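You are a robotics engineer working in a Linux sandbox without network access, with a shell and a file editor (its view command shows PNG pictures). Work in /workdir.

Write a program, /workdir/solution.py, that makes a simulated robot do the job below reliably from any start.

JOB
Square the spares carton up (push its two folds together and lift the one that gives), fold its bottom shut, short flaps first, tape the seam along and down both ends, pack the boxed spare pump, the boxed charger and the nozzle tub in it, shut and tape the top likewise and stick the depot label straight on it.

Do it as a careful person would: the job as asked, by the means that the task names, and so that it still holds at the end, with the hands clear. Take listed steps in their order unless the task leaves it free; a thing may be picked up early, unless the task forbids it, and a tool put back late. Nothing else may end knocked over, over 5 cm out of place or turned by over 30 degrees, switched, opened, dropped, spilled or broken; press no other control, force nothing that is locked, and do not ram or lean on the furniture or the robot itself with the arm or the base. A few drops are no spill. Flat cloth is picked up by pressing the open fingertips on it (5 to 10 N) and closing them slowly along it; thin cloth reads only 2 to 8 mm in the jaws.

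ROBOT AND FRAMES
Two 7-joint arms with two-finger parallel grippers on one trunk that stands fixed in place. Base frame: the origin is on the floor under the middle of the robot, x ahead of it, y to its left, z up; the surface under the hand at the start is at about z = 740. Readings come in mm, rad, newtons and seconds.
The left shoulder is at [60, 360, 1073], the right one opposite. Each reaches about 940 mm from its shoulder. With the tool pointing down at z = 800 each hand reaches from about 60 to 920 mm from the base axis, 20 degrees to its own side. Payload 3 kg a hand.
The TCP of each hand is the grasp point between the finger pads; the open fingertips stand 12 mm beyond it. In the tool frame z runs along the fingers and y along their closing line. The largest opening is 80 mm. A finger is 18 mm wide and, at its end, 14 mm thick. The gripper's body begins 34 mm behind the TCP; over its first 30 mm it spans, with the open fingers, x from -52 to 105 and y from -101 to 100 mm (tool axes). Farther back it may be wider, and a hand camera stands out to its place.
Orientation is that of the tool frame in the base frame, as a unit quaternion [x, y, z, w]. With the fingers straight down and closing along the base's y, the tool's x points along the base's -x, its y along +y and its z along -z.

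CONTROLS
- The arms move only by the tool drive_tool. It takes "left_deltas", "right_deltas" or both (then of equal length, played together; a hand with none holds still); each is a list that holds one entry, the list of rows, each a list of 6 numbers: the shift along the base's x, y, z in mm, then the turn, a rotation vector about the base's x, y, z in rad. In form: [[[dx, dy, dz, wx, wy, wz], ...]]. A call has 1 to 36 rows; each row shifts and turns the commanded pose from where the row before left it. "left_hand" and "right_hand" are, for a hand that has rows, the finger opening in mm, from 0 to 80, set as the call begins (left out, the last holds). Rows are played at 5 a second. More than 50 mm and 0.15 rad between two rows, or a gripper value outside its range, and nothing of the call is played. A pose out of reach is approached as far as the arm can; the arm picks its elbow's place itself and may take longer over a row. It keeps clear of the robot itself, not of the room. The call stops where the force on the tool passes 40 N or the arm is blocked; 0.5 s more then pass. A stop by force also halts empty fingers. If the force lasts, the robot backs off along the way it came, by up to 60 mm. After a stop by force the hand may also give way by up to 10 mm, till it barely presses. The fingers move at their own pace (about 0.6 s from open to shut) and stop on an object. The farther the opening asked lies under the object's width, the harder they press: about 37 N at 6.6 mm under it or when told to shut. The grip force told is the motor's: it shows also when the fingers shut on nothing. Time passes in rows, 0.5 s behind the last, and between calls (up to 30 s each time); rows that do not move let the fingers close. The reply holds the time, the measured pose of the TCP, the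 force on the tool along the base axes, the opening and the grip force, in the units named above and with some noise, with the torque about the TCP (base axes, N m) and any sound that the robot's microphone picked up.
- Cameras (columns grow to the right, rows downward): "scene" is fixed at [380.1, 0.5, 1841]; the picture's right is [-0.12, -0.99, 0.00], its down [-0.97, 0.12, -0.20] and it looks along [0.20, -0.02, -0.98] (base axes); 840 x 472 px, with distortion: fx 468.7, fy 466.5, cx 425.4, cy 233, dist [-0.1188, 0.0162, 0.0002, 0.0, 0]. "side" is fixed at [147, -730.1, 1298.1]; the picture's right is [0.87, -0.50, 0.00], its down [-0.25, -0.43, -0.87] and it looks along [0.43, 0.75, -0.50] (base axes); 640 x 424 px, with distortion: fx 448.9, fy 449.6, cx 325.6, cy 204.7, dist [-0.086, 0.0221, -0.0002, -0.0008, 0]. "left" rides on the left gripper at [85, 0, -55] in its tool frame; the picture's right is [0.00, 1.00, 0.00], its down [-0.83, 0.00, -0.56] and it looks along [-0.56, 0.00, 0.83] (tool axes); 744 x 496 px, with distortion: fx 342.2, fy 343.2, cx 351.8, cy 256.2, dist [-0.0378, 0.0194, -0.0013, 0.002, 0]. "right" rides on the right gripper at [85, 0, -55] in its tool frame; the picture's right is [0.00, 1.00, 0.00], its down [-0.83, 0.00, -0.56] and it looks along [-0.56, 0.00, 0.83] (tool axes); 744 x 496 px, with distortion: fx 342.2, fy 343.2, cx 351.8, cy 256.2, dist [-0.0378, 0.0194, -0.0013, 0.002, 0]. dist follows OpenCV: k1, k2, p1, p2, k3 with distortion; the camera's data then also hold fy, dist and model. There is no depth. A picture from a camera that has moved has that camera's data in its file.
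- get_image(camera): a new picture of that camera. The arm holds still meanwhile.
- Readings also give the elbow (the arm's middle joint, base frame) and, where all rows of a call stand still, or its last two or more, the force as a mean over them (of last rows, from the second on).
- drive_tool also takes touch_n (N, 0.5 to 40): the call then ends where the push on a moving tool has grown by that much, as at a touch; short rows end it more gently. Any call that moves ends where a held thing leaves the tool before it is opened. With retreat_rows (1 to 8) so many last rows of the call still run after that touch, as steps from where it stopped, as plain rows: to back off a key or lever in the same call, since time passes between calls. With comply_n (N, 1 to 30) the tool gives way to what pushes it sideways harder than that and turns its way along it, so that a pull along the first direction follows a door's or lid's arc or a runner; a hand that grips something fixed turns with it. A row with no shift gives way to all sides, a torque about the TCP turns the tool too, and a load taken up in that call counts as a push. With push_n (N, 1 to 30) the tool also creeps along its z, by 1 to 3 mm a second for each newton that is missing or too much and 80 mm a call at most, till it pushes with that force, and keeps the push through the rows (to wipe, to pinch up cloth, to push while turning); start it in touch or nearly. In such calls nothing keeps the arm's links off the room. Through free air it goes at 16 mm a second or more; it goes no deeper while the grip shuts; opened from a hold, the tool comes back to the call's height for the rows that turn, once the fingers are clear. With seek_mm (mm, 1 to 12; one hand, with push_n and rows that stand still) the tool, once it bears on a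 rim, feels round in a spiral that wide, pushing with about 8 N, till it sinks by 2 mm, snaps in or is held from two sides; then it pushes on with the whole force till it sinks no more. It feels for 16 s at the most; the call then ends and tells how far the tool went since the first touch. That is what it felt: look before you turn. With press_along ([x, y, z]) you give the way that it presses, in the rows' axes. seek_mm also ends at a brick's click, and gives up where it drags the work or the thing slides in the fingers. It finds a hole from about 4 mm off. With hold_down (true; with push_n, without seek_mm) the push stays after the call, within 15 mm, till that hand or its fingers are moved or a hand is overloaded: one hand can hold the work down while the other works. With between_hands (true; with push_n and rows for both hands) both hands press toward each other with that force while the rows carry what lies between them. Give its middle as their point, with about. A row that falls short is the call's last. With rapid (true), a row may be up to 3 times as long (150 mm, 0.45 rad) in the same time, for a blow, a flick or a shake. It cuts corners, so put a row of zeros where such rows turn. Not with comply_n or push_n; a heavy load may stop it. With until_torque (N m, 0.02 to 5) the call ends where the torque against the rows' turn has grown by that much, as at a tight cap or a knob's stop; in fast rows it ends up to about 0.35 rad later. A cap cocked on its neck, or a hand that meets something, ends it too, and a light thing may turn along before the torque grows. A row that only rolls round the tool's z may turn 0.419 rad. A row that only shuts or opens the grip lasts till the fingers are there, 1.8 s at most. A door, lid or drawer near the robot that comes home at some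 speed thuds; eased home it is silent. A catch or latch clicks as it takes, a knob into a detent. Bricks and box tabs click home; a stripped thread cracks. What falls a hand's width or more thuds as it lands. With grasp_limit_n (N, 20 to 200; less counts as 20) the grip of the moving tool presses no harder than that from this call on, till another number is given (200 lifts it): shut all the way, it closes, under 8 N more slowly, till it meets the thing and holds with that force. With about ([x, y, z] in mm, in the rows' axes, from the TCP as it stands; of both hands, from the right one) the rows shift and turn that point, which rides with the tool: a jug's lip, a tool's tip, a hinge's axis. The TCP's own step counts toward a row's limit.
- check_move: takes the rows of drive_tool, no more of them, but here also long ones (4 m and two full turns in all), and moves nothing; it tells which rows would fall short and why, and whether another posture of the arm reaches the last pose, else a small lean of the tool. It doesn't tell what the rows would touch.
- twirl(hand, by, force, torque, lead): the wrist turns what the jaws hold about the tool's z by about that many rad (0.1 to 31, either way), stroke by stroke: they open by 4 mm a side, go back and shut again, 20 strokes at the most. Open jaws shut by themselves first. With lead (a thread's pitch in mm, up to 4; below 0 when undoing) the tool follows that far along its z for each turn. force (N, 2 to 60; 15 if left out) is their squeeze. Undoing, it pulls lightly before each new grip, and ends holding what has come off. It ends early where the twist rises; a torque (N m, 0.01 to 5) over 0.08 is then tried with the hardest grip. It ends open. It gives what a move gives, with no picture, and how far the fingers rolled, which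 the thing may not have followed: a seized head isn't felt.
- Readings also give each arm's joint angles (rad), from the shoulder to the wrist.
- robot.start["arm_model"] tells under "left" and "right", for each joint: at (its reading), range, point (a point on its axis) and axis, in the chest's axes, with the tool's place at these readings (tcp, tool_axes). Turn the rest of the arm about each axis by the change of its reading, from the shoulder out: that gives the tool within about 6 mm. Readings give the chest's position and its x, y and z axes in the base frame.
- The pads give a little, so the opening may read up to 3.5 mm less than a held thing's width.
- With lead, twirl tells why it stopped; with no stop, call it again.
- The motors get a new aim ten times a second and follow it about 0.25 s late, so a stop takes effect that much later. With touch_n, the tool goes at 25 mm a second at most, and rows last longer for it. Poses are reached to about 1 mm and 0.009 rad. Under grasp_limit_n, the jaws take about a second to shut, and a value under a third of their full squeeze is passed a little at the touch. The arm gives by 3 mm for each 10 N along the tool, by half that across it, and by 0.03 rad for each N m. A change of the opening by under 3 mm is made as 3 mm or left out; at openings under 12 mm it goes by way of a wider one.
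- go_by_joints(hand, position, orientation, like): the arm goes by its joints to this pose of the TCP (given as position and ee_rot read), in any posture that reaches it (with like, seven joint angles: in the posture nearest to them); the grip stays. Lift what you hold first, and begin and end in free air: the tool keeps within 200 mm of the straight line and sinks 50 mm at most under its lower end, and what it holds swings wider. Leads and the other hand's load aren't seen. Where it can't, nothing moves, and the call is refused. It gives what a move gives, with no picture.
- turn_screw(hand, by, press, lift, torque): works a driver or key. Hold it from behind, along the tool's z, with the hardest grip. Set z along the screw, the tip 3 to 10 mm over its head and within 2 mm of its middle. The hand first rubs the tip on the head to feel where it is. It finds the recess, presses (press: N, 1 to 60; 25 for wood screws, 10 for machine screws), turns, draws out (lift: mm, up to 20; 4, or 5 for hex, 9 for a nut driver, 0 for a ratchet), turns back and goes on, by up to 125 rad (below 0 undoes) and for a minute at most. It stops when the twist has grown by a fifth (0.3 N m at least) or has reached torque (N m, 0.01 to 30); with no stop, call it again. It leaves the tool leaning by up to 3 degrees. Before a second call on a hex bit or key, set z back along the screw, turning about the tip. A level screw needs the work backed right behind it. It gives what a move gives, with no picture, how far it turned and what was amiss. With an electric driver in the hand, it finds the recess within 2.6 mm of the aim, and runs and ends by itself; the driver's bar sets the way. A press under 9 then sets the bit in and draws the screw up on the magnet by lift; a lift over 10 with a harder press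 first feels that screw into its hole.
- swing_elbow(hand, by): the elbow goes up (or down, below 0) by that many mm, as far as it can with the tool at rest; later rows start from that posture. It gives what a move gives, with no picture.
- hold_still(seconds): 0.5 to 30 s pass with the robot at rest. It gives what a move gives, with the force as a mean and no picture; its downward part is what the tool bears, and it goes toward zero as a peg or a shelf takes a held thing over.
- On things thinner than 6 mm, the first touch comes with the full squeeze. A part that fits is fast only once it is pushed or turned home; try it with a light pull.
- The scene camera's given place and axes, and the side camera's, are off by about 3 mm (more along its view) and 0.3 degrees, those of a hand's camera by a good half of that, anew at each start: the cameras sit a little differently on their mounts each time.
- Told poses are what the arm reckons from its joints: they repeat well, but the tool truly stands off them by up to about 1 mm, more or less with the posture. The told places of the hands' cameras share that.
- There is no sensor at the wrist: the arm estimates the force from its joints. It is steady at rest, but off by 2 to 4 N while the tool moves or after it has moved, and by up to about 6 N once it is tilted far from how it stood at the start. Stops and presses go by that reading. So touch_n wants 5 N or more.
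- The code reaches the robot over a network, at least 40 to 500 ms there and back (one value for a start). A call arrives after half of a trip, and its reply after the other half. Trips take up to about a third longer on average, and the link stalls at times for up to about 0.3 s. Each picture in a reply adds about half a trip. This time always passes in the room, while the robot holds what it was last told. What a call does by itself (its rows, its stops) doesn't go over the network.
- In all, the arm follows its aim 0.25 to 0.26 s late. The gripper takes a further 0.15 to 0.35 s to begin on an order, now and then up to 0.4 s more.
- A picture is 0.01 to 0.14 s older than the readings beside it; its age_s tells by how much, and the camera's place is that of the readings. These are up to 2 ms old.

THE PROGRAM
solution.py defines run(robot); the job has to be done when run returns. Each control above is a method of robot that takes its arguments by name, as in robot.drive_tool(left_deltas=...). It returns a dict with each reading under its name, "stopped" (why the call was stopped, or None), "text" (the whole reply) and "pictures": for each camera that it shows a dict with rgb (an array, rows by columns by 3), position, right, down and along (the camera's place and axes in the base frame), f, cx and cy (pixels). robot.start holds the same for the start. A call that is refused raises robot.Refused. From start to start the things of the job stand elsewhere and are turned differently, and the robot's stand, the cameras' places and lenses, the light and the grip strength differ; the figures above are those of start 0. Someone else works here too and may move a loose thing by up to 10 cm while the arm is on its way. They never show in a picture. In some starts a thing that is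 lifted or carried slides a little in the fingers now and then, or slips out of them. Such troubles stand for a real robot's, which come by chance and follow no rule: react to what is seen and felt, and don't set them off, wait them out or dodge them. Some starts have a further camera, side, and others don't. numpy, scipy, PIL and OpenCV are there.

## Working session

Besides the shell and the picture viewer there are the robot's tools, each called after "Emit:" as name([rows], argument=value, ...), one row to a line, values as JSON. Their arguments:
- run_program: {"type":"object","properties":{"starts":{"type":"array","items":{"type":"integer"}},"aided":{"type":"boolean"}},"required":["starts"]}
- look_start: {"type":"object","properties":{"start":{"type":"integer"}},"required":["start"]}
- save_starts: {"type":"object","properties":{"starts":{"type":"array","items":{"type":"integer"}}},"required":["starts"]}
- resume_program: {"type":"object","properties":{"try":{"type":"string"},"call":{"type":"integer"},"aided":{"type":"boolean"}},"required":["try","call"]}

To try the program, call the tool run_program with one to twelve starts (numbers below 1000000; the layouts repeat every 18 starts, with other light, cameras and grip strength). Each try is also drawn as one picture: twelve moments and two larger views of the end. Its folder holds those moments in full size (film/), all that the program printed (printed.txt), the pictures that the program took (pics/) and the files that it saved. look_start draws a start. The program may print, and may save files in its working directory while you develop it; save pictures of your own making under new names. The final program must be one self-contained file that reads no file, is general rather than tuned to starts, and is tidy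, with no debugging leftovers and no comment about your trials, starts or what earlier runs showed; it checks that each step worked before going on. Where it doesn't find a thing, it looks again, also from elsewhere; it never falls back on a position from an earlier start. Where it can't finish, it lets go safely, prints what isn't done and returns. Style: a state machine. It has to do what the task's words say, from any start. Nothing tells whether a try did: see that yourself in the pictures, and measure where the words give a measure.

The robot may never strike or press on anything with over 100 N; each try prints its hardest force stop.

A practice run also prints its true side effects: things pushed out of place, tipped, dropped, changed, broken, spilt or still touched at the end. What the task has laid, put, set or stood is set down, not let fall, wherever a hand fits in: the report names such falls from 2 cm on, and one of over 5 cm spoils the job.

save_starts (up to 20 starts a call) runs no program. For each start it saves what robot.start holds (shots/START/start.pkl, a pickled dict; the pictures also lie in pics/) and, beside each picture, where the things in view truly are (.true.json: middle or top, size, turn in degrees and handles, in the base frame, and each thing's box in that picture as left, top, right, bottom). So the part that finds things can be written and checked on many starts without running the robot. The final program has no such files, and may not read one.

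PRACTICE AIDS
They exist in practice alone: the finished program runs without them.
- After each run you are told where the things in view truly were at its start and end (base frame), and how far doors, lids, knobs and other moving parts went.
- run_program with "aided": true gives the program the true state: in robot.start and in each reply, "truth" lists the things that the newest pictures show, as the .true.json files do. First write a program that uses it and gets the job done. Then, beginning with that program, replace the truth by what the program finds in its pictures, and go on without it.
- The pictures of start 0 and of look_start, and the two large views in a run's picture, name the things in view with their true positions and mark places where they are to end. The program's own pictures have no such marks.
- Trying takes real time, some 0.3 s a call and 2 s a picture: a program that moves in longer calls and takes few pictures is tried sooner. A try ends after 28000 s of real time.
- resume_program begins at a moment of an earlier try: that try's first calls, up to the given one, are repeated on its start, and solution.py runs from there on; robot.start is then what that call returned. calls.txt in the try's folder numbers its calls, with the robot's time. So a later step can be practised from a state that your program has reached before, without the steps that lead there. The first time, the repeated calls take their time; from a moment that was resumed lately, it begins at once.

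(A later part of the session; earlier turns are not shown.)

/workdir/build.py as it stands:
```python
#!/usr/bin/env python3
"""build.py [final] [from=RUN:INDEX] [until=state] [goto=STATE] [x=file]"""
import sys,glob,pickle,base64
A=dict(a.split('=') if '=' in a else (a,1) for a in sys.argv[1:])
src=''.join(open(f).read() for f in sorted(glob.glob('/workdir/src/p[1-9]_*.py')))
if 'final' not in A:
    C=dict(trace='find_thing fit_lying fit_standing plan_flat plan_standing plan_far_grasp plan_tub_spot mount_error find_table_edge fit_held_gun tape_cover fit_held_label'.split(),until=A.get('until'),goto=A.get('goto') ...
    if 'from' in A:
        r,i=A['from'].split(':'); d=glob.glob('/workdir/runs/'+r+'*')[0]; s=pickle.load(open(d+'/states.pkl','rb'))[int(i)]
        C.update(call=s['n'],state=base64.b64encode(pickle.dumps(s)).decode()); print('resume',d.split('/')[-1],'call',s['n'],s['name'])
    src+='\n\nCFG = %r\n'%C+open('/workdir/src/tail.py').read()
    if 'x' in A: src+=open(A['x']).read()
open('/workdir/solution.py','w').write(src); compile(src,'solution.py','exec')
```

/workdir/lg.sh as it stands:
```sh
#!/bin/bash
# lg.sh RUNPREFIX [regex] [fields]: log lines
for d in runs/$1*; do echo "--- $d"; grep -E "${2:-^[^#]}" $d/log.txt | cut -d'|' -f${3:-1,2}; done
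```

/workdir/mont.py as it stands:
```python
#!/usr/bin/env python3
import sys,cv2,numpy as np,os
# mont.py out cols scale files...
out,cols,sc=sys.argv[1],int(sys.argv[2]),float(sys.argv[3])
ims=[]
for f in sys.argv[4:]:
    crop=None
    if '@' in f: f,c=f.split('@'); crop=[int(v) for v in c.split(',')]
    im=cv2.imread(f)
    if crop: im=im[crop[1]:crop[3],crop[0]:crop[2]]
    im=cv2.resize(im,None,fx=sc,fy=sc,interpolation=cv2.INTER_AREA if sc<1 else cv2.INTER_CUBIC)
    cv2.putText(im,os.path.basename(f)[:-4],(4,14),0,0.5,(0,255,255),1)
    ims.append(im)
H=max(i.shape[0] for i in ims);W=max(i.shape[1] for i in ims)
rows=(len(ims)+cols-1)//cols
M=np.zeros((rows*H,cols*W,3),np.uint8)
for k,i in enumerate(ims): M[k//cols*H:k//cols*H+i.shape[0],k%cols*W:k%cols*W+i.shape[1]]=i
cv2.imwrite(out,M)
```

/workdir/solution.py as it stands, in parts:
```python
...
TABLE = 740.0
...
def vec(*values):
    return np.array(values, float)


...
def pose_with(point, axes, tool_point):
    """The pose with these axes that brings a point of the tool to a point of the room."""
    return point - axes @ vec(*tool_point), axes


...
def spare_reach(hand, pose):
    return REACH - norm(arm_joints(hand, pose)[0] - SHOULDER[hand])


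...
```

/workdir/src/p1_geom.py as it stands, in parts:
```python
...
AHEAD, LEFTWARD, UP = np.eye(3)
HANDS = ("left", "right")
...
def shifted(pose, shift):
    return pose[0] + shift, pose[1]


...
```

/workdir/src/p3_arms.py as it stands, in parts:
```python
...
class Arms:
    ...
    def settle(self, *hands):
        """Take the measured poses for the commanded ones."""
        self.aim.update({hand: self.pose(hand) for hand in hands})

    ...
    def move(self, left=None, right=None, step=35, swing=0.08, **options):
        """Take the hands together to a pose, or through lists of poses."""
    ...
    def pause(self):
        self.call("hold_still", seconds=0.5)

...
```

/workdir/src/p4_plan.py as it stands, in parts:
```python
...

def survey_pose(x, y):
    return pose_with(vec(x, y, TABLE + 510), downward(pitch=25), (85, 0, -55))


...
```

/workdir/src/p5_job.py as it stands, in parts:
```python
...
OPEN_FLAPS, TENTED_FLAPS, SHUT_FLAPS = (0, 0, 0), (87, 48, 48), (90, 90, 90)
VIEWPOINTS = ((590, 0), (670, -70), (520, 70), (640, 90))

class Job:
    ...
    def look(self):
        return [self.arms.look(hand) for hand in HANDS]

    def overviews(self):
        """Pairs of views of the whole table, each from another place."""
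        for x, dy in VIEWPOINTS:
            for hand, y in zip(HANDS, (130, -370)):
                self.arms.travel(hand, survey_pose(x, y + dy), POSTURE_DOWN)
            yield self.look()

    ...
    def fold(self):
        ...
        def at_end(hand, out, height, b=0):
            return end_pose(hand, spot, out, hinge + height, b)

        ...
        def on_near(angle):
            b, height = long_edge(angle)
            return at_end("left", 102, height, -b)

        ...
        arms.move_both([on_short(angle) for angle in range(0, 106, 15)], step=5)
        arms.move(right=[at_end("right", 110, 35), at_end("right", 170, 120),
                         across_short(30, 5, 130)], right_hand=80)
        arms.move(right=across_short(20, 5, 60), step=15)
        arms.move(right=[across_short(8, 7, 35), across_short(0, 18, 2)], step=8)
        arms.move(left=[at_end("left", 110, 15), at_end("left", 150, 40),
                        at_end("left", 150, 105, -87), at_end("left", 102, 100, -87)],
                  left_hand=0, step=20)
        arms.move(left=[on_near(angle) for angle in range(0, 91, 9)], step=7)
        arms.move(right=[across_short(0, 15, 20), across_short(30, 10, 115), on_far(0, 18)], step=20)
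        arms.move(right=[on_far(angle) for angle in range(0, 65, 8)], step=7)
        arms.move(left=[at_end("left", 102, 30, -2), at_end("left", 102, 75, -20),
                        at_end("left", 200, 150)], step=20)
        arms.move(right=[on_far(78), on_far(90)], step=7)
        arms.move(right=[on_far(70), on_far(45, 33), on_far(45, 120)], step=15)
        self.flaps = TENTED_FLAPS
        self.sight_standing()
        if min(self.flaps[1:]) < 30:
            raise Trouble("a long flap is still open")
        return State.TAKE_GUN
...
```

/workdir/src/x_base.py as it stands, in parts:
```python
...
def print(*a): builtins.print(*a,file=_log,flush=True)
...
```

Emit:
run_program(starts=[32,16], aided=true)

```text
start 32: the program ran to its end; ended at 154 s after 61 calls; force stops 1, the hardest at 44 N; side effects: none; picture: runs/049_start32/film.png
truly, at the start (base frame, mm): spares carton middle [560.0, -165.0, 742.0], turned -90.0 degrees; boxed spare pump middle [515.0, 214.0, 763.0], turned 6.0 degrees; spares carton inside top [515.0, -165.0, 828.0], turned -90.0 degrees; boxed charger middle [455.0, 34.0, 759.0], turned 98.0 degrees; nozzle tub middle [796.0, -187.0, 759.0], turned -113.0 degrees; depot label middle [690.0, 85.0, 815.0], turned -90.0 degrees; spares carton back bottom flap middle [466.0, -335.0, 752.0], turned to 0.0 degrees (shut 90.0, open 0.0); spares carton back wall middle [560.0, -335.0, 752.0], turned to 178.0 degrees (shut 90.0, open 0.0); spares carton right bottom flap middle [470.0, -370.0, 745.0], turned to -0.0 degrees (shut 90.0, open 0.0); spares carton right wall middle [560.0, -370.0, 745.0], turned to 2.0 degrees (shut 90.0, open 0.0); spares carton back top flap middle [654.0, -335.0, 752.0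], turned to 0.0 degrees (shut 90.0, open 0.0); spares carton right top flap middle [650.0, -370.0, 745.0], turned to -0.0 degrees (shut 90.0, open 0.0); spares carton front bottom flap middle [466.0, -165.0, 742.0], turned to 0.0 degrees (shut 90.0, open 0.0); spares carton left bottom flap middle [470.0, -130.0, 749.0], turned to 0.0 degrees (shut 90.0, open 0.0); spares carton left wall middle [560.0, -130.0, 749.0], turned to 2.0 degrees (shut 90.0, open 0.0); label feeder middle [716.0, 85.0, 777.0], turned -90.0 degrees
truly, at the end (base frame, mm): spares carton middle [438.0, -238.0, 876.0], turned -82.0 degrees; boxed spare pump middle [515.0, 214.0, 763.0], turned 6.0 degrees; spares carton inside top [524.0, -225.0, 921.0], turned -82.0 degrees; boxed charger middle [455.0, 34.0, 759.0], turned 98.0 degrees; nozzle tub middle [796.0, -187.0, 759.0], turned -113.0 degrees; depot label middle [690.0, 85.0, 815.0], turned -90.0 degrees; spares carton left bottom flap middle [512.0, -151.0, 924.0], turned to 88.9 degrees (shut 90.0, open 0.0); spares carton back bottom flap middle [587.0, -223.0, 963.0], turned to 33.8 degrees (shut 90.0, open 0.0); spares carton front bottom flap middle [472.0, -233.0, 954.0], turned to 52.3 degrees (shut 90.0, open 0.0); spares carton right bottom flap middle [537.0, -306.0, 924.0], turned to 88.5 degrees (shut 90.0, open 0.0); spares carton left wall middle [508.0, -108.0, 876.0], turned to 87.7 degrees (shut 90.0, open 0.0); spares carton back wall middle [611.0, -219.0, 876.0], turned to 92.3 degrees (shut 90.0, open 0.0); spares carton right wall middle [542.0, -349.0, 876.0], turned to 87.7 degrees (shut 90.0, open 0.0); spares carton left top flap middle [508.0, -108.0, 787.0], turned to 0.1 degrees (shut 90.0, open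 0.0); spares carton right top flap middle [542.0, -349.0, 787.0], turned to -0.1 degrees (shut 90.0, open 0.0); spares carton back top flap middle [611.0, -220.0, 783.0], turned to 0.1 degrees (shut 90.0, open 0.0)
truly, parts that move: spares carton back bottom flap turns from 90 (shut) to 0 (open) degrees: 0 at the start, -3.2 to 65.5 on the way, 33.8 at the end; spares carton back wall turns from 90 (shut) to 0 (open) degrees: 178 at the start, 50.2 to 178 on the way, 92.3 at the end; spares carton right bottom flap turns from 90 (shut) to 0 (open) degrees: -0 at the start, -0 to 99.9 on the way, 88.5 at the end; spares carton right wall turns from 90 (shut) to 0 (open) degrees: 2 at the start, 2 to 129.8 on the way, 87.7 at the end; spares carton back top flap turns from 90 (shut) to 0 (open) degrees: 0 at the start, -1 to 1.6 on the way, 0.1 at the end; spares carton right top flap turns from 90 (shut) to 0 (open) degrees: -0 at the start, -0.1 to -0 on the way, -0.1 at the end; spares carton front bottom flap turns from 90 (shut) to 0 (open) degrees: 0 at the start, 0 to 90 on the way, 52.3 at the end; spares carton left bottom flap turns from 90 (shut) to 0 (open) degrees: 0 at the start, 0 to 99.4 on the way, 88.9 at the end

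start 16: the program ran to its end; ended at 15 s after 5 calls; force stops 0; side effects: none; picture: runs/049_start16/film.png
truly, at the start (base frame, mm): spares carton middle [610.0, -107.0, 742.0], turned -84.0 degrees; boxed spare pump middle [620.0, 175.0, 763.0], turned -1.0 degrees; spares carton inside top [566.0, -111.0, 828.0], turned -84.0 degrees; boxed charger middle [563.0, 286.0, 759.0], turned -125.0 degrees; nozzle tub middle [803.0, -146.0, 759.0], turned 87.0 degrees; depot label middle [767.0, 147.0, 815.0], turned -79.0 degrees; spares carton front bottom flap middle [517.0, -116.0, 742.0], turned to 0.0 degrees (shut 90.0, open 0.0); spares carton left bottom flap middle [517.0, -81.0, 749.0], turned to 0.0 degrees (shut 90.0, open 0.0); spares carton back bottom flap middle [533.0, -285.0, 752.0], turned to 0.0 degrees (shut 90.0, open 0.0); spares carton left wall middle [606.0, -72.0, 749.0], turned to 2.0 degrees (shut 90.0, open 0.0); spares carton back wall middle [627.0, -276.0, 752.0], turned to 178.0 degrees (shut 90.0, open 0.0); spares carton right bottom flap middle [541.0, -319.0, 745.0], turned to -0.0 degrees (shut 90.0, open 0.0); spares carton right wall middle [630.0, -311.0, 745.0], turned to 2.0 degrees (shut 90.0, open 0.0); label feeder middle [793.0, 152.0, 777.0], turned -79.0 degrees; spares carton left top flap middle [696.0, -63.0, 749.0], turned to 0.0 degrees (shut 90.0, open 0.0); spares carton front top flap middle [703.0, -97.0, 742.0], turned to 0.0 degrees (shut 90.0, open 0.0)
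truly, at the end (base frame, mm): spares carton middle [610.0, -107.0, 742.0], turned -84.0 degrees; boxed spare pump middle [620.0, 175.0, 763.0], turned -1.0 degrees; spares carton inside top [566.0, -111.0, 828.0], turned -84.0 degrees; boxed charger middle [563.0, 286.0, 759.0], turned -125.0 degrees; nozzle tub middle [803.0, -146.0, 759.0], turned 87.0 degrees; depot label middle [767.0, 147.0, 815.0], turned -79.0 degrees; red tape gun middle [691.0, -466.0, 769.0], turned -12.0 degrees; label feeder middle [793.0, 152.0, 777.0], turned -79.0 degrees; spares carton back wall middle [627.0, -276.0, 752.0], turned to 178.0 degrees (shut 90.0, open 0.0); spares carton right wall middle [630.0, -311.0, 745.0], turned to 2.0 degrees (shut 90.0, open 0.0); spares carton back top flap middle [720.0, -266.0, 752.0], turned to 0.0 degrees (shut 90.0, open 0.0); spares carton right bottom flap middle [541.0, -319.0, 745.0], turned to -0.0 degrees (shut 90.0, open 0.0); spares carton back bottom flap middle [533.0, -285.0, 752.0], turned to 0.0 degrees (shut 90.0, open 0.0)
truly, parts that move: spares carton front bottom flap turns from 90 (shut) to 0 (open) degrees: 0 at the start, 0 to 0 on the way, 0 at the end; spares carton left bottom flap turns from 90 (shut) to 0 (open) degrees: 0 at the start, 0 to 0 on the way, 0 at the end; spares carton back bottom flap turns from 90 (shut) to 0 (open) degrees: 0 at the start, 0 to 0 on the way, 0 at the end; spares carton left wall turns from 90 (shut) to 0 (open) degrees: 2 at the start, 2 to 2 on the way, 2 at the end; spares carton back wall turns from 90 (shut) to 0 (open) degrees: 178 at the start, 178 to 178 on the way, 178 at the end; spares carton right bottom flap turns from 90 (shut) to 0 (open) degrees: -0 at the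 start, -0 to -0 on the way, -0 at the end; spares carton right wall turns from 90 (shut) to 0 (open) degrees: 2 at the start, 2 to 2 on the way, 2 at the end; spares carton left top flap turns from 90 (shut) to 0 (open) degrees: 0 at the start, 0 to 0 on the way, 0 at the end
```

```bash
cd /workdir; ./lg.sh 049
```

```text
--- runs/049_start16
== 0 survey call 0 grip 0.0
  > mount_error  [ 0.2  2.  -1.5] 0.2s
  > mount_error  [-0.7  1.   1.7] 0.2s
  > find_table_edge carton 418.00 ('(610,-107,742)', -84.0) 0.0s
  > fit_lying carton S(609.2,-107.5,-84.2) 1.08 ('(610,-107,742)', -84.0) 0.1s
  > find_thing gun S(692.5,-467.8,-12.0) ('(691,-466,769)', -12.0) 0.2s
  > find_thing label S(766.0,146.1,10.5) ('(767,147,815)', -79.0) 2.2s
  > find_thing charger S(562.3,284.2,55.0) ('(563,286,759)', -125.0) 1.9s
  > find_thing pump S(618.6,172.9,-1.5) ('(620,175,763)', -1.0) 2.2s
  > find_thing tub None ('(803,-146,759)', 87.0) 0.0s
!TROUBLE survey go_by_joints was refused: it found no way there; nothing moved
!END go_by_joints was refused: it found no way there; nothing moved
--- runs/049_start32
== 0 survey call 0 grip 0.1
  > mount_error  [ 0.8 -1.   0.5] 0.3s
  > mount_error  [-2.2  1.5  0.8] 0.2s
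  > find_table_edge carton 368.00 ('(560,-165,742)', -90.0) 0.0s
  > fit_lying carton S(558.9,-164.9,-90.0) 1.69 ('(560,-165,742)', -90.0) 0.1s
  > find_thing tub S(796.6,-186.5,0.0) ('(796,-187,759)', -113.0) 0.0s
  > find_thing label S(689.6,85.3,0.0) ('(690,85,815)', -90.0) 2.2s
  > find_thing pump S(514.0,213.7,6.0) ('(515,214,763)', 6.0) 2.0s
  > find_thing charger S(454.1,34.6,-82.0) ('(455,34,759)', 98.0) 1.9s
  > find_thing gun S(588.8,-605.6,10.8) 0.2s
== 1 arrange call 4 grip 0.1
  > fit_lying carton S(558.5,-165.3,-90.0) 1.83 ('(560,-165,742)', -90.0) 0.1s
  > plan_flat  S(493.6,-215.4,-90.0) S(491.8,-216.9,-90.0) S(489.9,-218.5,-90.0) S(488.0,-220.0,-90.0) 1.8s
  > fit_lying carton S(495.6,-216.6,-89.7) 1.58 ('(496,-217,742)', -90.0) 0.1s
== 2 fetch_tub call 14 grip 0.0
  > plan_standing  S(520.0,-170.0,-90.0) 1.0s
== 3 square_up call 14 grip 0.0
  > fit_lying carton S(495.9,-216.9,-89.5) 2.01 ('(496,-217,742)', -90.0) 0.1s
  > fit_lying carton S(495.1,-217.8,-89.4) 12.12 ('(496,-217,742)', -89.0) 0.1s
  > fit_lying carton S(496.0,-211.8,-89.2) 56.42 ('(497,-209,742)', -89.0) 0.1s
== 4 stand_up call 36 grip 0.1
  > plan_standing  S(520.0,-230.0,-90.0) 1.5s
  > fit_standing carton S(520.8,-231.1,-90.1) [0.  0.1 1.1] ('(434,-232,876)', -90.0) 0.3s
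== 5 fold call 51 grip 0.1
!STOP stopped in row 6 (right hand): the force on the tool passed its limit at 44 N (the readings are from after the stop); the commanded pose is now the me
!TROUBLE fold stopped in row 6 (right hand): the force on the tool passed its limit at 44 N (the readings are from after the stop); the commanded pose is now the me
!END stopped in row 6 (right hand): the force on the tool passed its limit at 44 N (the readings are from after the stop); the commanded pose is now the measured one
```

```bash
cd /workdir; ./lg.sh 049_start32 '.' 1,2,3 | tail -14; ./lg.sh 049_start16 '^#' 1,3; ls runs/049_start32/film runs/049_start16/pics; python3 mont.py tmp/m.png 2 1 runs/049_start32/film/10* runs/049_start32/film/11* runs/049_start16/pics/00[34]*.png
```

```text
== 5 fold call 51 grip 0.1
#52 121s fold:26 L(521,-72,967) f(1,3,1) w60.0 R(520,-390,967) f(1,1,2) w60.0 | C(434,-232,876) y-90 t90 lw=90 | q [0.34, 0.34, 0.24, 2.15, 1.8, 0.94, 0.65] [-0.39, 0.28, -0.08, 2.22, 1.04, 1.61, 0.56] 
#53 126s fold:27 L(521,-133,932) f(0,2,7) w60.0 R(521,-330,931) f(1,4,8) w60.0 | C(434,-231,876) y-90 t90 lbf=97 lw=89 rbf=99 | q [0.44, 0.49, 0.24, 2.0, 1.88, 0.87, 0.6] [-0.31, 0.3, -0.02, 2.3, 1.14, 1.49, 0.51] 
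#54 132s fold:28 L(521,-133,931) f(-1,2,5) w60.0 R(520,-261,1066) f(0,0,0) w80.0 | C(434,-231,876) y-90 t90 lbf=99 lw=89 rbf=49 | q [0.44, 0.49, 0.24, 2.0, 1.88, 0.87, 0.6] [-0.03, -0.01, 0.22, 2.05, 0.07, 1.45, 0.17] 
#55 134s fold:30 L(521,-133,931) f(0,2,6) w60.0 R(520,-250,996) f(0,-1,2) w80.0 | C(434,-231,876) y-90 t90 lbf=99 lw=89 rbf=49 | q [0.44, 0.49, 0.24, 2.0, 1.88, 0.87, 0.6] [-0.02, 0.07, 0.22, 2.14, 0.06, 1.28, 0.19] 
#56 136s fold:31 L(521,-133,931) f(0,2,6) w60.0 R(533,-231,939) f(0,-2,4) w80.0 | C(439,-231,876) y-88 t90 lbf=99 lw=87 rbf=90 | q [0.44, 0.49, 0.24, 2.0, 1.88, 0.87, 0.6] [0.01, 0.2, 0.24, 2.14, 0.04, 1.15, 0.23] 
#57 140s fold:32 L(434,-120,1034) f(0,3,0) w0.0 R(533,-231,940) f(0,0,4) w80.0 | C(439,-231,876) y-88 t90 lbf=89 lw=87 rbf=89 | q [0.45, 0.1, 0.32, 2.28, 1.94, 0.82, 0.72] [0.01, 0.2, 0.24, 2.14, 0.04, 1.15, 0.23] 
#58 145s fold:35 L(521,-119,942) f(4,2,9) w0.0 R(533,-230,938) f(-1,0,0) w80.0 | C(434,-231,877) y-89 t90 bbf=-3 fbf=87 lbf=91 lw=88 rbf=92 | q [0.4, 0.45, 0.26, 2.04, 1.86, 0.88, 0.61] [0.01, 0.2, 0.24, 2.14, 0.05, 1.14, 0.22] 
#59 148s fold:36 L(520,-119,940) f(2,3,5) w0.0 R(607,-260,1039) f(-1,-1,0) w80.0 | C(433,-231,876) y-89 t90 fbf=90 ftf=3 lbf=89 lw=88 rbf=89 | q [0.4, 0.46, 0.26, 2.04, 1.86, 0.87, 0.61] [-0.02, 0.06, 0.2, 2.08, -0.02, 1.01, 0.19] 
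#60 152s fold:37 L(522,-119,940) f(4,2,4) w0.0 R(530,-261,976) f(-3,-4,7) w79.6 | C(436,-231,876) y-89 t90 bbf=65 fbf=90 lbf=89 lw=88 rbf=89 | q [0.4, 0.46, 0.26, 2.04, 1.86, 0.87, 0.61] [-0.0, -0.07, 0.21, 2.41, 0.02, 0.8, 0.19] 
#61 154s fold:38 L(509,-119,987) f(1,2,1) w0.0 R(532,-258,990) f(1,0,1) w80.0 | C(438,-238,876) y-82 t90 bbf=33 fbf=53 lbf=88 lw=87 rbf=88 | q [0.4, 0.34, 0.28, 2.09, 1.84, 0.84, 0.71] [-0.0, -0.09, 0.2, 2.41, 0.1, 0.8, 0.11] 
!STOP stopped in row 6 (right hand): the force on the tool passed its limit at 44 N (the readings are from after the stop); the commanded pose is now the me
!TROUBLE fold stopped in row 6 (right hand): the force on the tool passed its limit at 44 N (the readings are from after the stop); the commanded pose is now the me
!END stopped in row 6 (right hand): the force on the tool passed its limit at 44 N (the readings are from after the stop); the commanded pose is now the measured one
--- runs/049_start16
#1 3s overviews:4 L(644,130,1164) f(0,-1,-2) w80.0 R(518,-167,1055) f(-1,0,-1) w80.0 | q [0.25, 0.61, 0.14, 0.91, 0.08, 2.03, 0.4] [0.31, -0.13, 0.09, 2.27, 0.01, 1.01, 0.39] 
#2 6s overviews:4 L(644,130,1164) f(1,-1,-2) w80.0 R(643,-370,1164) f(-1,2,0) w80.0 | q [0.25, 0.61, 0.14, 0.91, 0.08, 2.03, 0.4] [0.05, 0.42, -0.09, 1.22, 0.02, 1.95, -0.04] 
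runs/049_start16/pics:
000_left.json
000_left.png
000_right.json
000_right.png
000_scene.json
000_scene.png
000_side.json
000_side.png
004_left.json
004_left.png
005_right.json
005_right.png

runs/049_start32/film:
00_0s.png
01_18s.png
02_30s.png
03_44s.png
04_55s.png
05_71s.png
06_78s.png
07_89s.png
08_107s.png
09_121s.png
10_140s.png
11_154s.png
```

View /workdir/tmp/m.png

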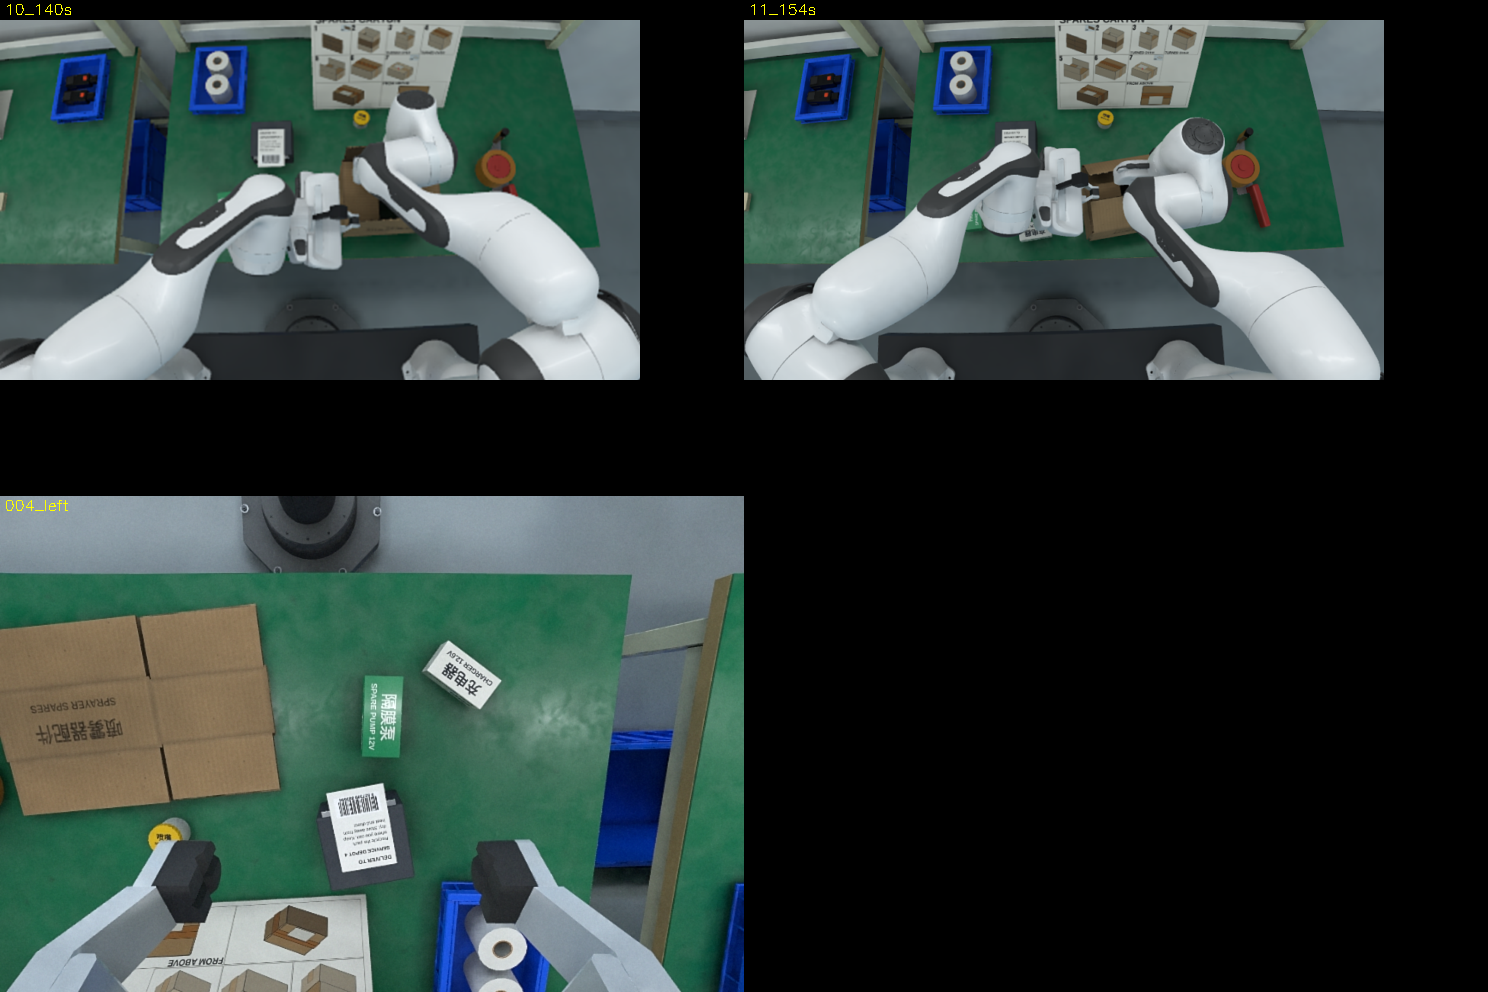

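```bash
cd /workdir; python3 -c "
from PIL import Image
im=Image.open('runs/049_start32/film.png'); print(im.size)
w,h=im.size; im.crop((0,int(h*0.55),w,h)).save('tmp/m.png')"; cat > src/x_a.py <<'E'

def experiment(job):
    arms, spot, hinge = job.arms, job.carton, job.rim - 3
    arms.settle(*HANDS)
    for k in range(8):
        arms.pause()
    job.look()
    for k in range(10):
        arms.move(left=shifted(arms.aim["left"], UP*6))
    job.look()
E
./build.py from=049_start32:5 x=src/x_a.py
```

```text
(1280, 1000)
resume 049_start32 call 51 fold
```

View /workdir/tmp/m.png

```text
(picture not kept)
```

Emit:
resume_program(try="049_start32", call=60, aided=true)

```text
start 32: the program ran to its end; ended at 172 s after 22 calls; force stops 0; side effects: sc carton back bottom is still touched; picture: runs/050_start32/film.png
truly, at the start (base frame, mm): spares carton middle [560.0, -165.0, 742.0], turned -90.0 degrees; boxed spare pump middle [515.0, 214.0, 763.0], turned 6.0 degrees; spares carton inside top [515.0, -165.0, 828.0], turned -90.0 degrees; boxed charger middle [455.0, 34.0, 759.0], turned 98.0 degrees; nozzle tub middle [796.0, -187.0, 759.0], turned -113.0 degrees; depot label middle [690.0, 85.0, 815.0], turned -90.0 degrees; spares carton back bottom flap middle [466.0, -335.0, 752.0], turned to 0.0 degrees (shut 90.0, open 0.0); spares carton back wall middle [560.0, -335.0, 752.0], turned to 178.0 degrees (shut 90.0, open 0.0); spares carton right bottom flap middle [470.0, -370.0, 745.0], turned to -0.0 degrees (shut 90.0, open 0.0); spares carton right wall middle [560.0, -370.0, 745.0], turned to 2.0 degrees (shut 90.0, open 0.0); spares carton back top flap middle [654.0, -335.0, 752.0], turned to 0.0 degrees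 (shut 90.0, open 0.0); spares carton right top flap middle [650.0, -370.0, 745.0], turned to -0.0 degrees (shut 90.0, open 0.0); spares carton front bottom flap middle [466.0, -165.0, 742.0], turned to 0.0 degrees (shut 90.0, open 0.0); spares carton left bottom flap middle [470.0, -130.0, 749.0], turned to 0.0 degrees (shut 90.0, open 0.0); spares carton left wall middle [560.0, -130.0, 749.0], turned to 2.0 degrees (shut 90.0, open 0.0); label feeder middle [716.0, 85.0, 777.0], turned -90.0 degrees
truly, at the end (base frame, mm): spares carton middle [442.0, -210.0, 876.0], turned -103.0 degrees; boxed spare pump middle [515.0, 214.0, 763.0], turned 6.0 degrees; spares carton inside top [526.0, -230.0, 921.0], turned -103.0 degrees; boxed charger middle [455.0, 34.0, 759.0], turned 98.0 degrees; nozzle tub middle [796.0, -187.0, 759.0], turned -113.0 degrees; depot label middle [690.0, 85.0, 815.0], turned -90.0 degrees; spares carton back bottom flap middle [572.0, -240.0, 944.0], turned to 66.9 degrees (shut 90.0, open 0.0); spares carton right bottom flap middle [508.0, -306.0, 924.0], turned to 88.3 degrees (shut 90.0, open 0.0); spares carton front bottom flap middle [475.0, -218.0, 953.0], turned to 53.1 degrees (shut 90.0, open 0.0); spares carton left bottom flap middle [544.0, -153.0, 924.0], turned to 88.5 degrees (shut 90.0, open 0.0); spares carton left wall middle [554.0, -111.0, 876.0], turned to 90.1 degrees (shut 90.0, open 0.0); spares carton back wall middle [611.0, -250.0, 876.0], turned to 89.9 degrees (shut 90.0, open 0.0); spares carton right wall middle [498.0, -349.0, 876.0], turned to 90.1 degrees (shut 90.0, open 0.0); spares carton back top flap middle [610.0, -249.0, 783.0], turned to 1.0 degrees (shut 90.0, open 0.0); spares carton right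 top flap middle [498.0, -349.0, 787.0], turned to -0.1 degrees (shut 90.0, open 0.0); spares carton left top flap middle [554.0, -111.0, 787.0], turned to 0.1 degrees (shut 90.0, open 0.0)
truly, parts that move: spares carton back bottom flap turns from 90 (shut) to 0 (open) degrees: 0 at the start, -3.2 to 66.9 on the way, 66.9 at the end; spares carton back wall turns from 90 (shut) to 0 (open) degrees: 178 at the start, 50.2 to 178 on the way, 89.9 at the end; spares carton right bottom flap turns from 90 (shut) to 0 (open) degrees: -0 at the start, -0 to 99.9 on the way, 88.3 at the end; spares carton right wall turns from 90 (shut) to 0 (open) degrees: 2 at the start, 2 to 129.8 on the way, 90.1 at the end; spares carton back top flap turns from 90 (shut) to 0 (open) degrees: 0 at the start, -1 to 1.9 on the way, 1 at the end; spares carton right top flap turns from 90 (shut) to 0 (open) degrees: -0 at the start, -0.1 to -0 on the way, -0.1 at the end; spares carton front bottom flap turns from 90 (shut) to 0 (open) degrees: 0 at the start, 0 to 90 on the way, 53.1 at the end; spares carton left bottom flap turns from 90 (shut) to 0 (open) degrees: 0 at the start, 0 to 99.4 on the way, 88.5 at the end
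```

```bash
cd /workdir; ./lg.sh 050 . 1,2; ls runs/050*/pics
```

```text
--- runs/050_start32
#52 153s experiment:4 L(522,-119,940) f(4,2,4) w0.0 R(530,-261,976) f(-3,-4,7) w79.6 | C(436,-231,876) y-89 t90 bbf=65 fbf=90 lbf=89 lw=88 rbf=89 
#53 155s experiment:4 L(522,-119,940) f(4,2,4) w0.0 R(530,-261,976) f(-3,-3,7) w79.6 | C(436,-231,876) y-89 t90 bbf=65 fbf=90 lbf=89 lw=88 rbf=89 
#54 156s experiment:4 L(522,-119,940) f(4,2,4) w0.0 R(530,-261,976) f(-3,-3,7) w79.6 | C(436,-231,876) y-89 t90 bbf=65 fbf=90 lbf=89 lw=88 rbf=89 
#55 157s experiment:4 L(522,-119,940) f(4,2,4) w0.0 R(530,-261,976) f(-3,-3,7) w79.6 | C(436,-231,876) y-89 t90 bbf=65 fbf=90 lbf=89 lw=88 rbf=89 
#56 158s experiment:4 L(522,-119,940) f(4,2,4) w0.0 R(530,-261,976) f(-3,-3,7) w79.6 | C(436,-231,876) y-89 t90 bbf=65 fbf=90 lbf=89 lw=88 rbf=89 
#57 159s experiment:4 L(522,-119,940) f(4,2,4) w0.0 R(530,-261,976) f(-3,-3,6) w79.6 | C(436,-231,876) y-89 t90 bbf=65 fbf=90 lbf=89 lw=88 rbf=89 
#58 160s experiment:4 L(522,-119,940) f(4,2,4) w0.0 R(530,-261,976) f(-3,-3,6) w79.6 | C(436,-231,876) y-89 t90 bbf=65 fbf=90 lbf=89 lw=88 rbf=89 
#59 162s experiment:4 L(522,-119,940) f(4,2,4) w0.0 R(530,-261,976) f(-3,-3,6) w79.6 | C(436,-231,876) y-89 t90 bbf=65 fbf=90 lbf=89 lw=88 rbf=89 
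#62 163s experiment:7 L(522,-120,944) f(3,3,2) w0.0 R(530,-261,976) f(-3,-3,6) w80.0 | C(436,-231,876) y-89 t90 bbf=65 fbf=87 lbf=89 lw=88 rbf=89 
#63 164s experiment:7 L(521,-120,949) f(4,3,-3) w0.0 R(530,-261,977) f(-3,-3,8) w80.0 | C(436,-231,876) y-89 t90 bbf=64 fbf=83 lbf=89 lw=88 rbf=89 
#64 165s experiment:7 L(520,-120,953) f(2,4,-7) w0.0 R(531,-261,980) f(-2,-4,12) w79.6 | C(435,-232,877) y-88 t90 bbf=63 fbf=81 lbf=89 lw=88 rbf=89 
#65 166s experiment:7 L(520,-120,959) f(3,4,-13) w0.0 R(532,-261,981) f(-2,-5,15) w79.2 | C(436,-232,879) y-88 t90 bbf=62 fbf=80 lbf=89 lw=88 rbf=89 
#66 166s experiment:7 L(519,-120,964) f(3,3,-16) w0.0 R(532,-261,984) f(-3,-5,19) w79.2 | C(437,-231,881) y-87 t90 bbf=63 fbf=79 lbf=89 lw=88 rbf=88 
#67 167s experiment:7 L(520,-120,970) f(4,3,-19) w0.0 R(533,-261,985) f(-3,-5,25) w79.2 | C(437,-230,884) y-87 t90 bbf=63 fbf=79 lbf=89 lw=88 rbf=88 
#68 168s experiment:7 L(520,-120,974) f(4,2,-21) w0.0 R(533,-261,986) f(-4,-5,28) w79.2 | C(439,-228,887) y-87 t90 bbf=65 fbf=80 lbf=89 lw=88 rbf=89 
#69 169s experiment:7 L(520,-120,979) f(5,1,-23) w0.0 R(533,-261,988) f(-5,-5,31) w79.2 | C(439,-231,890) y-86 t90 bbf=66 fbf=80 lbf=89 lw=90 rbf=89 
#70 170s experiment:7 L(520,-120,985) f(6,1,-23) w0.0 R(533,-261,989) f(-5,-5,34) w79.2 | C(440,-231,892) y-86 t90 bbf=66 fbf=80 lbf=89 lw=91 rbf=89 
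#71 172s experiment:7 L(519,-120,997) f(0,2,0) w0.0 R(530,-261,974) f(0,-2,3) w79.6 | C(442,-210,876) y-103 t90 bbf=66 fbf=53 lbf=88 lw=90 rbf=88 
091_left.json
091_left.png
092_right.json
092_right.png
104_left.json
104_left.png
105_right.json
105_right.png
```

```bash
cd /workdir; python3 - <<'E'
p='src/p5_job.py'; s=open(p).read()
s=s.replace('''        arms.move(left=[on_near(angle) for angle in range(0, 91, 9)], step=7)
''','''        arms.move(left=[on_near(angle) for angle in range(0, 82, 9)] + [at_end("left", 102, 4, -24)],
                  step=7)
''')
s=s.replace('''at_end("left", 102, 30, -2), at_end("left", 102, 75, -20),''','''at_end("left", 102, 30, -30), at_end("left", 105, 70, -45),''')
s=s.replace('VIEWPOINTS = ((590, 0), (670, -70), (520, 70), (640, 90))','VIEWPOINTS = ((585, 0, 510), (620, 90, 430), (510, -80, 480), (640, 30, 370))')
s=s.replace('for x, dy in VIEWPOINTS:','for x, dy, height in VIEWPOINTS:').replace('survey_pose(x, y + dy)','survey_pose(x, y + dy, height)')
open(p,'w').write(s)
p='src/p4_plan.py'; s=open(p).read()
s=s.replace('''def survey_pose(x, y):
    return pose_with(vec(x, y, TABLE + 510)''','''def survey_pose(x, y, height=480):
    return pose_with(vec(x, y, TABLE + height)''')
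open(p,'w').write(s)
E
./build.py final; python3 - <<'E'
from solution import *
for x,dy,h in VIEWPOINTS: print([round(spare_reach(hd,survey_pose(x,y+dy,h))) for hd,y in zip(HANDS,(130,-370))])
E
./build.py
```

```text
[10, 42]
[31, 39]
[58, 116]
[18, 43]
```

Emit:
run_program(starts=[32,16], aided=true)

```text
start 32: the program ran to its end; ended at 265 s after 107 calls; force stops 0; side effects: sc gun is still touched; picture: runs/051_start32/film.png
truly, at the start (base frame, mm): spares carton middle [560.0, -165.0, 742.0], turned -90.0 degrees; boxed spare pump middle [515.0, 214.0, 763.0], turned 6.0 degrees; spares carton inside top [515.0, -165.0, 828.0], turned -90.0 degrees; boxed charger middle [455.0, 34.0, 759.0], turned 98.0 degrees; nozzle tub middle [796.0, -187.0, 759.0], turned -113.0 degrees; depot label middle [690.0, 85.0, 815.0], turned -90.0 degrees; spares carton back bottom flap middle [466.0, -335.0, 752.0], turned to 0.0 degrees (shut 90.0, open 0.0); spares carton back wall middle [560.0, -335.0, 752.0], turned to 178.0 degrees (shut 90.0, open 0.0); spares carton right bottom flap middle [470.0, -370.0, 745.0], turned to -0.0 degrees (shut 90.0, open 0.0); spares carton right wall middle [560.0, -370.0, 745.0], turned to 2.0 degrees (shut 90.0, open 0.0); spares carton back top flap middle [654.0, -335.0, 752.0], turned to 0.0 degrees (shut 90.0, open 0.0); spares carton right top flap middle [650.0, -370.0, 745.0], turned to -0.0 degrees (shut 90.0, open 0.0); spares carton front bottom flap middle [466.0, -165.0, 742.0], turned to 0.0 degrees (shut 90.0, open 0.0); spares carton left bottom flap middle [470.0, -130.0, 749.0], turned to 0.0 degrees (shut 90.0, open 0.0); spares carton left wall middle [560.0, -130.0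, 749.0], turned to 2.0 degrees (shut 90.0, open 0.0); label feeder middle [716.0, 85.0, 777.0], turned -90.0 degrees
truly, at the end (base frame, mm): spares carton middle [434.0, -230.0, 876.0], turned -90.0 degrees; boxed spare pump middle [515.0, 214.0, 763.0], turned 6.0 degrees; spares carton inside top [521.0, -230.0, 921.0], turned -90.0 degrees; boxed charger middle [455.0, 34.0, 759.0], turned 98.0 degrees; nozzle tub middle [796.0, -187.0, 759.0], turned -113.0 degrees; depot label middle [690.0, 85.0, 815.0], turned -90.0 degrees; red tape gun middle [522.0, -14.0, 1044.0], turned -92.0 degrees; spares carton back bottom flap middle [564.0, -231.0, 927.0], turned to 90.2 degrees (shut 90.0, open 0.0); spares carton right bottom flap middle [520.0, -309.0, 923.0], turned to 89.9 degrees (shut 90.0, open 0.0); spares carton front bottom flap middle [477.0, -230.0, 927.0], turned to 89.8 degrees (shut 90.0, open 0.0); spares carton left bottom flap middle [521.0, -152.0, 923.0], turned to 89.9 degrees (shut 90.0, open 0.0); spares carton left wall middle [522.0, -109.0, 876.0], turned to 89.7 degrees (shut 90.0, open 0.0); spares carton back wall middle [608.0, -231.0, 876.0], turned to 90.3 degrees (shut 90.0, open 0.0); spares carton right wall middle [520.0, -352.0, 876.0], turned to 89.7 degrees (shut 90.0, open 0.0); spares carton left top flap middle [522.0, -109.0, 787.0], turned to 0.0 degrees (shut 90.0, open 0.0); spares carton back top flap middle [607.0, -231.0, 783.0], turned to 0.9 degrees (shut 90.0, open 0.0)
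truly, parts that move: spares carton back bottom flap turns from 90 (shut) to 0 (open) degrees: 0 at the start, -1.8 to 90.2 on the way, 90.2 at the end; spares carton back wall turns from 90 (shut) to 0 (open) degrees: 178 at the start, 49.4 to 178 on the way, 90.3 at the end; spares carton right bottom flap turns from 90 (shut) to 0 (open) degrees: -0 at the start, -0 to 100.7 on the way, 89.9 at the end; spares carton right wall turns from 90 (shut) to 0 (open) degrees: 2 at the start, 2 to 130.6 on the way, 89.7 at the end; spares carton back top flap turns from 90 (shut) to 0 (open) degrees: 0 at the start, -0.3 to 3.3 on the way, 0.9 at the end; spares carton right top flap turns from 90 (shut) to 0 (open) degrees: -0 at the start, -0 to -0 on the way, -0 at the end; spares carton front bottom flap turns from 90 (shut) to 0 (open) degrees: 0 at the start, 0 to 90 on the way, 89.8 at the end; spares carton left bottom flap turns from 90 (shut) to 0 (open) degrees: 0 at the start, 0 to 99.2 on the way, 89.9 at the end

start 16: the program ran to its end; ended at 213 s after 82 calls; force stops 0; side effects: none; picture: runs/051_start16/film.png
truly, at the start (base frame, mm): spares carton middle [610.0, -107.0, 742.0], turned -84.0 degrees; boxed spare pump middle [620.0, 175.0, 763.0], turned -1.0 degrees; spares carton inside top [566.0, -111.0, 828.0], turned -84.0 degrees; boxed charger middle [563.0, 286.0, 759.0], turned -125.0 degrees; nozzle tub middle [803.0, -146.0, 759.0], turned 87.0 degrees; depot label middle [767.0, 147.0, 815.0], turned -79.0 degrees; spares carton front bottom flap middle [517.0, -116.0, 742.0], turned to 0.0 degrees (shut 90.0, open 0.0); spares carton left bottom flap middle [517.0, -81.0, 749.0], turned to 0.0 degrees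 (shut 90.0, open 0.0); spares carton back bottom flap middle [533.0, -285.0, 752.0], turned to 0.0 degrees (shut 90.0, open 0.0); spares carton left wall middle [606.0, -72.0, 749.0], turned to 2.0 degrees (shut 90.0, open 0.0); spares carton back wall middle [627.0, -276.0, 752.0], turned to 178.0 degrees (shut 90.0, open 0.0); spares carton right bottom flap middle [541.0, -319.0, 745.0], turned to -0.0 degrees (shut 90.0, open 0.0); spares carton right wall middle [630.0, -311.0, 745.0], turned to 2.0 degrees (shut 90.0, open 0.0); label feeder middle [793.0, 152.0, 777.0], turned -79.0 degrees; spares carton left top flap middle [696.0, -63.0, 749.0], turned to 0.0 degrees (shut 90.0, open 0.0); spares carton front top flap middle [703.0, -97.0, 742.0], turned to 0.0 degrees (shut 90.0, open 0.0)
truly, at the end (base frame, mm): spares carton middle [457.0, -130.0, 876.0], turned -90.0 degrees; boxed spare pump middle [620.0, 175.0, 763.0], turned -1.0 degrees; spares carton inside top [544.0, -130.0, 921.0], turned -90.0 degrees; boxed charger middle [563.0, 286.0, 759.0], turned -125.0 degrees; nozzle tub middle [803.0, -146.0, 759.0], turned 87.0 degrees; depot label middle [767.0, 147.0, 815.0], turned -79.0 degrees; spares carton left bottom flap middle [543.0, -52.0, 925.0], turned to 87.9 degrees (shut 90.0, open 0.0); spares carton left wall middle [543.0, -9.0, 876.0], turned to 89.4 degrees (shut 90.0, open 0.0); spares carton right bottom flap middle [544.0, -209.0, 925.0], turned to 87.4 degrees (shut 90.0, open 0.0); spares carton front bottom flap middle [491.0, -130.0, 954.0], turned to 51.7 degrees (shut 90.0, open 0.0); spares carton back bottom flap middle [601.0, -131.0, 958.0], turned to 43.9 degrees (shut 90.0, open 0.0); spares carton right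 wall middle [544.0, -252.0, 876.0], turned to 89.4 degrees (shut 90.0, open 0.0); spares carton left top flap middle [543.0, -9.0, 787.0], turned to 0.0 degrees (shut 90.0, open 0.0); spares carton back wall middle [631.0, -131.0, 876.0], turned to 90.6 degrees (shut 90.0, open 0.0); spares carton right top flap middle [544.0, -252.0, 787.0], turned to -0.0 degrees (shut 90.0, open 0.0); label feeder middle [793.0, 152.0, 777.0], turned -79.0 degrees
truly, parts that move: spares carton front bottom flap turns from 90 (shut) to 0 (open) degrees: 0 at the start, 0 to 90 on the way, 51.7 at the end; spares carton left bottom flap turns from 90 (shut) to 0 (open) degrees: 0 at the start, 0 to 102 on the way, 87.9 at the end; spares carton back bottom flap turns from 90 (shut) to 0 (open) degrees: 0 at the start, -1.9 to 90 on the way, 43.9 at the end; spares carton left wall turns from 90 (shut) to 0 (open) degrees: 2 at the start, 2 to 129.1 on the way, 89.4 at the end; spares carton back wall turns from 90 (shut) to 0 (open) degrees: 178 at the start, 50.9 to 178 on the way, 90.6 at the end; spares carton right bottom flap turns from 90 (shut) to 0 (open) degrees: -0 at the start, -0 to 98.8 on the way, 87.4 at the end; spares carton right wall turns from 90 (shut) to 0 (open) degrees: 2 at the start, 2 to 129.1 on the way, 89.4 at the end; spares carton left top flap turns from 90 (shut) to 0 (open) degrees: 0 at the start, 0 to 0 on the way, 0 at the end
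```

```bash
cd /workdir; for s in 32 16; do ./lg.sh 051_start$s | sed -n '/fold call/,$p'; done
```

```text
== 5 fold call 51 grip 0.1
  > fit_standing carton S(522.6,-231.4,-89.8) [79.1 52.1 45.9] ('(436,-230,876)', -90.0) 0.3s
== 6 take_gun call 68 grip 0.2
  > find_thing gun S(590.6,-607.2,10.4) ('(589,-606,769)', 10.0) 0.1s
== 7 tape call 78 grip 20.5
!TROUBLE tape the left hand fell short by 150 mm
!END the left hand fell short by 150 mm
== 5 fold call 55 grip 0.0
  > fit_standing carton S(543.8,-133.9,-89.5) [76.7 52.4 45.4] ('(457,-130,876)', -90.0) 0.2s
== 6 take_gun call 72 grip 0.2
  > find_thing gun S(691.7,-466.9,-11.6) ('(691,-466,769)', -12.0) 0.1s
!STOP stopped (right hand): the held thing left the tool; the commanded pose is now the measured one
!TROUBLE take_gun stopped (right hand): the held thing left the tool; the commanded pose is now the measured one
!END stopped (right hand): the held thing left the tool; the commanded pose is now the measured one
```

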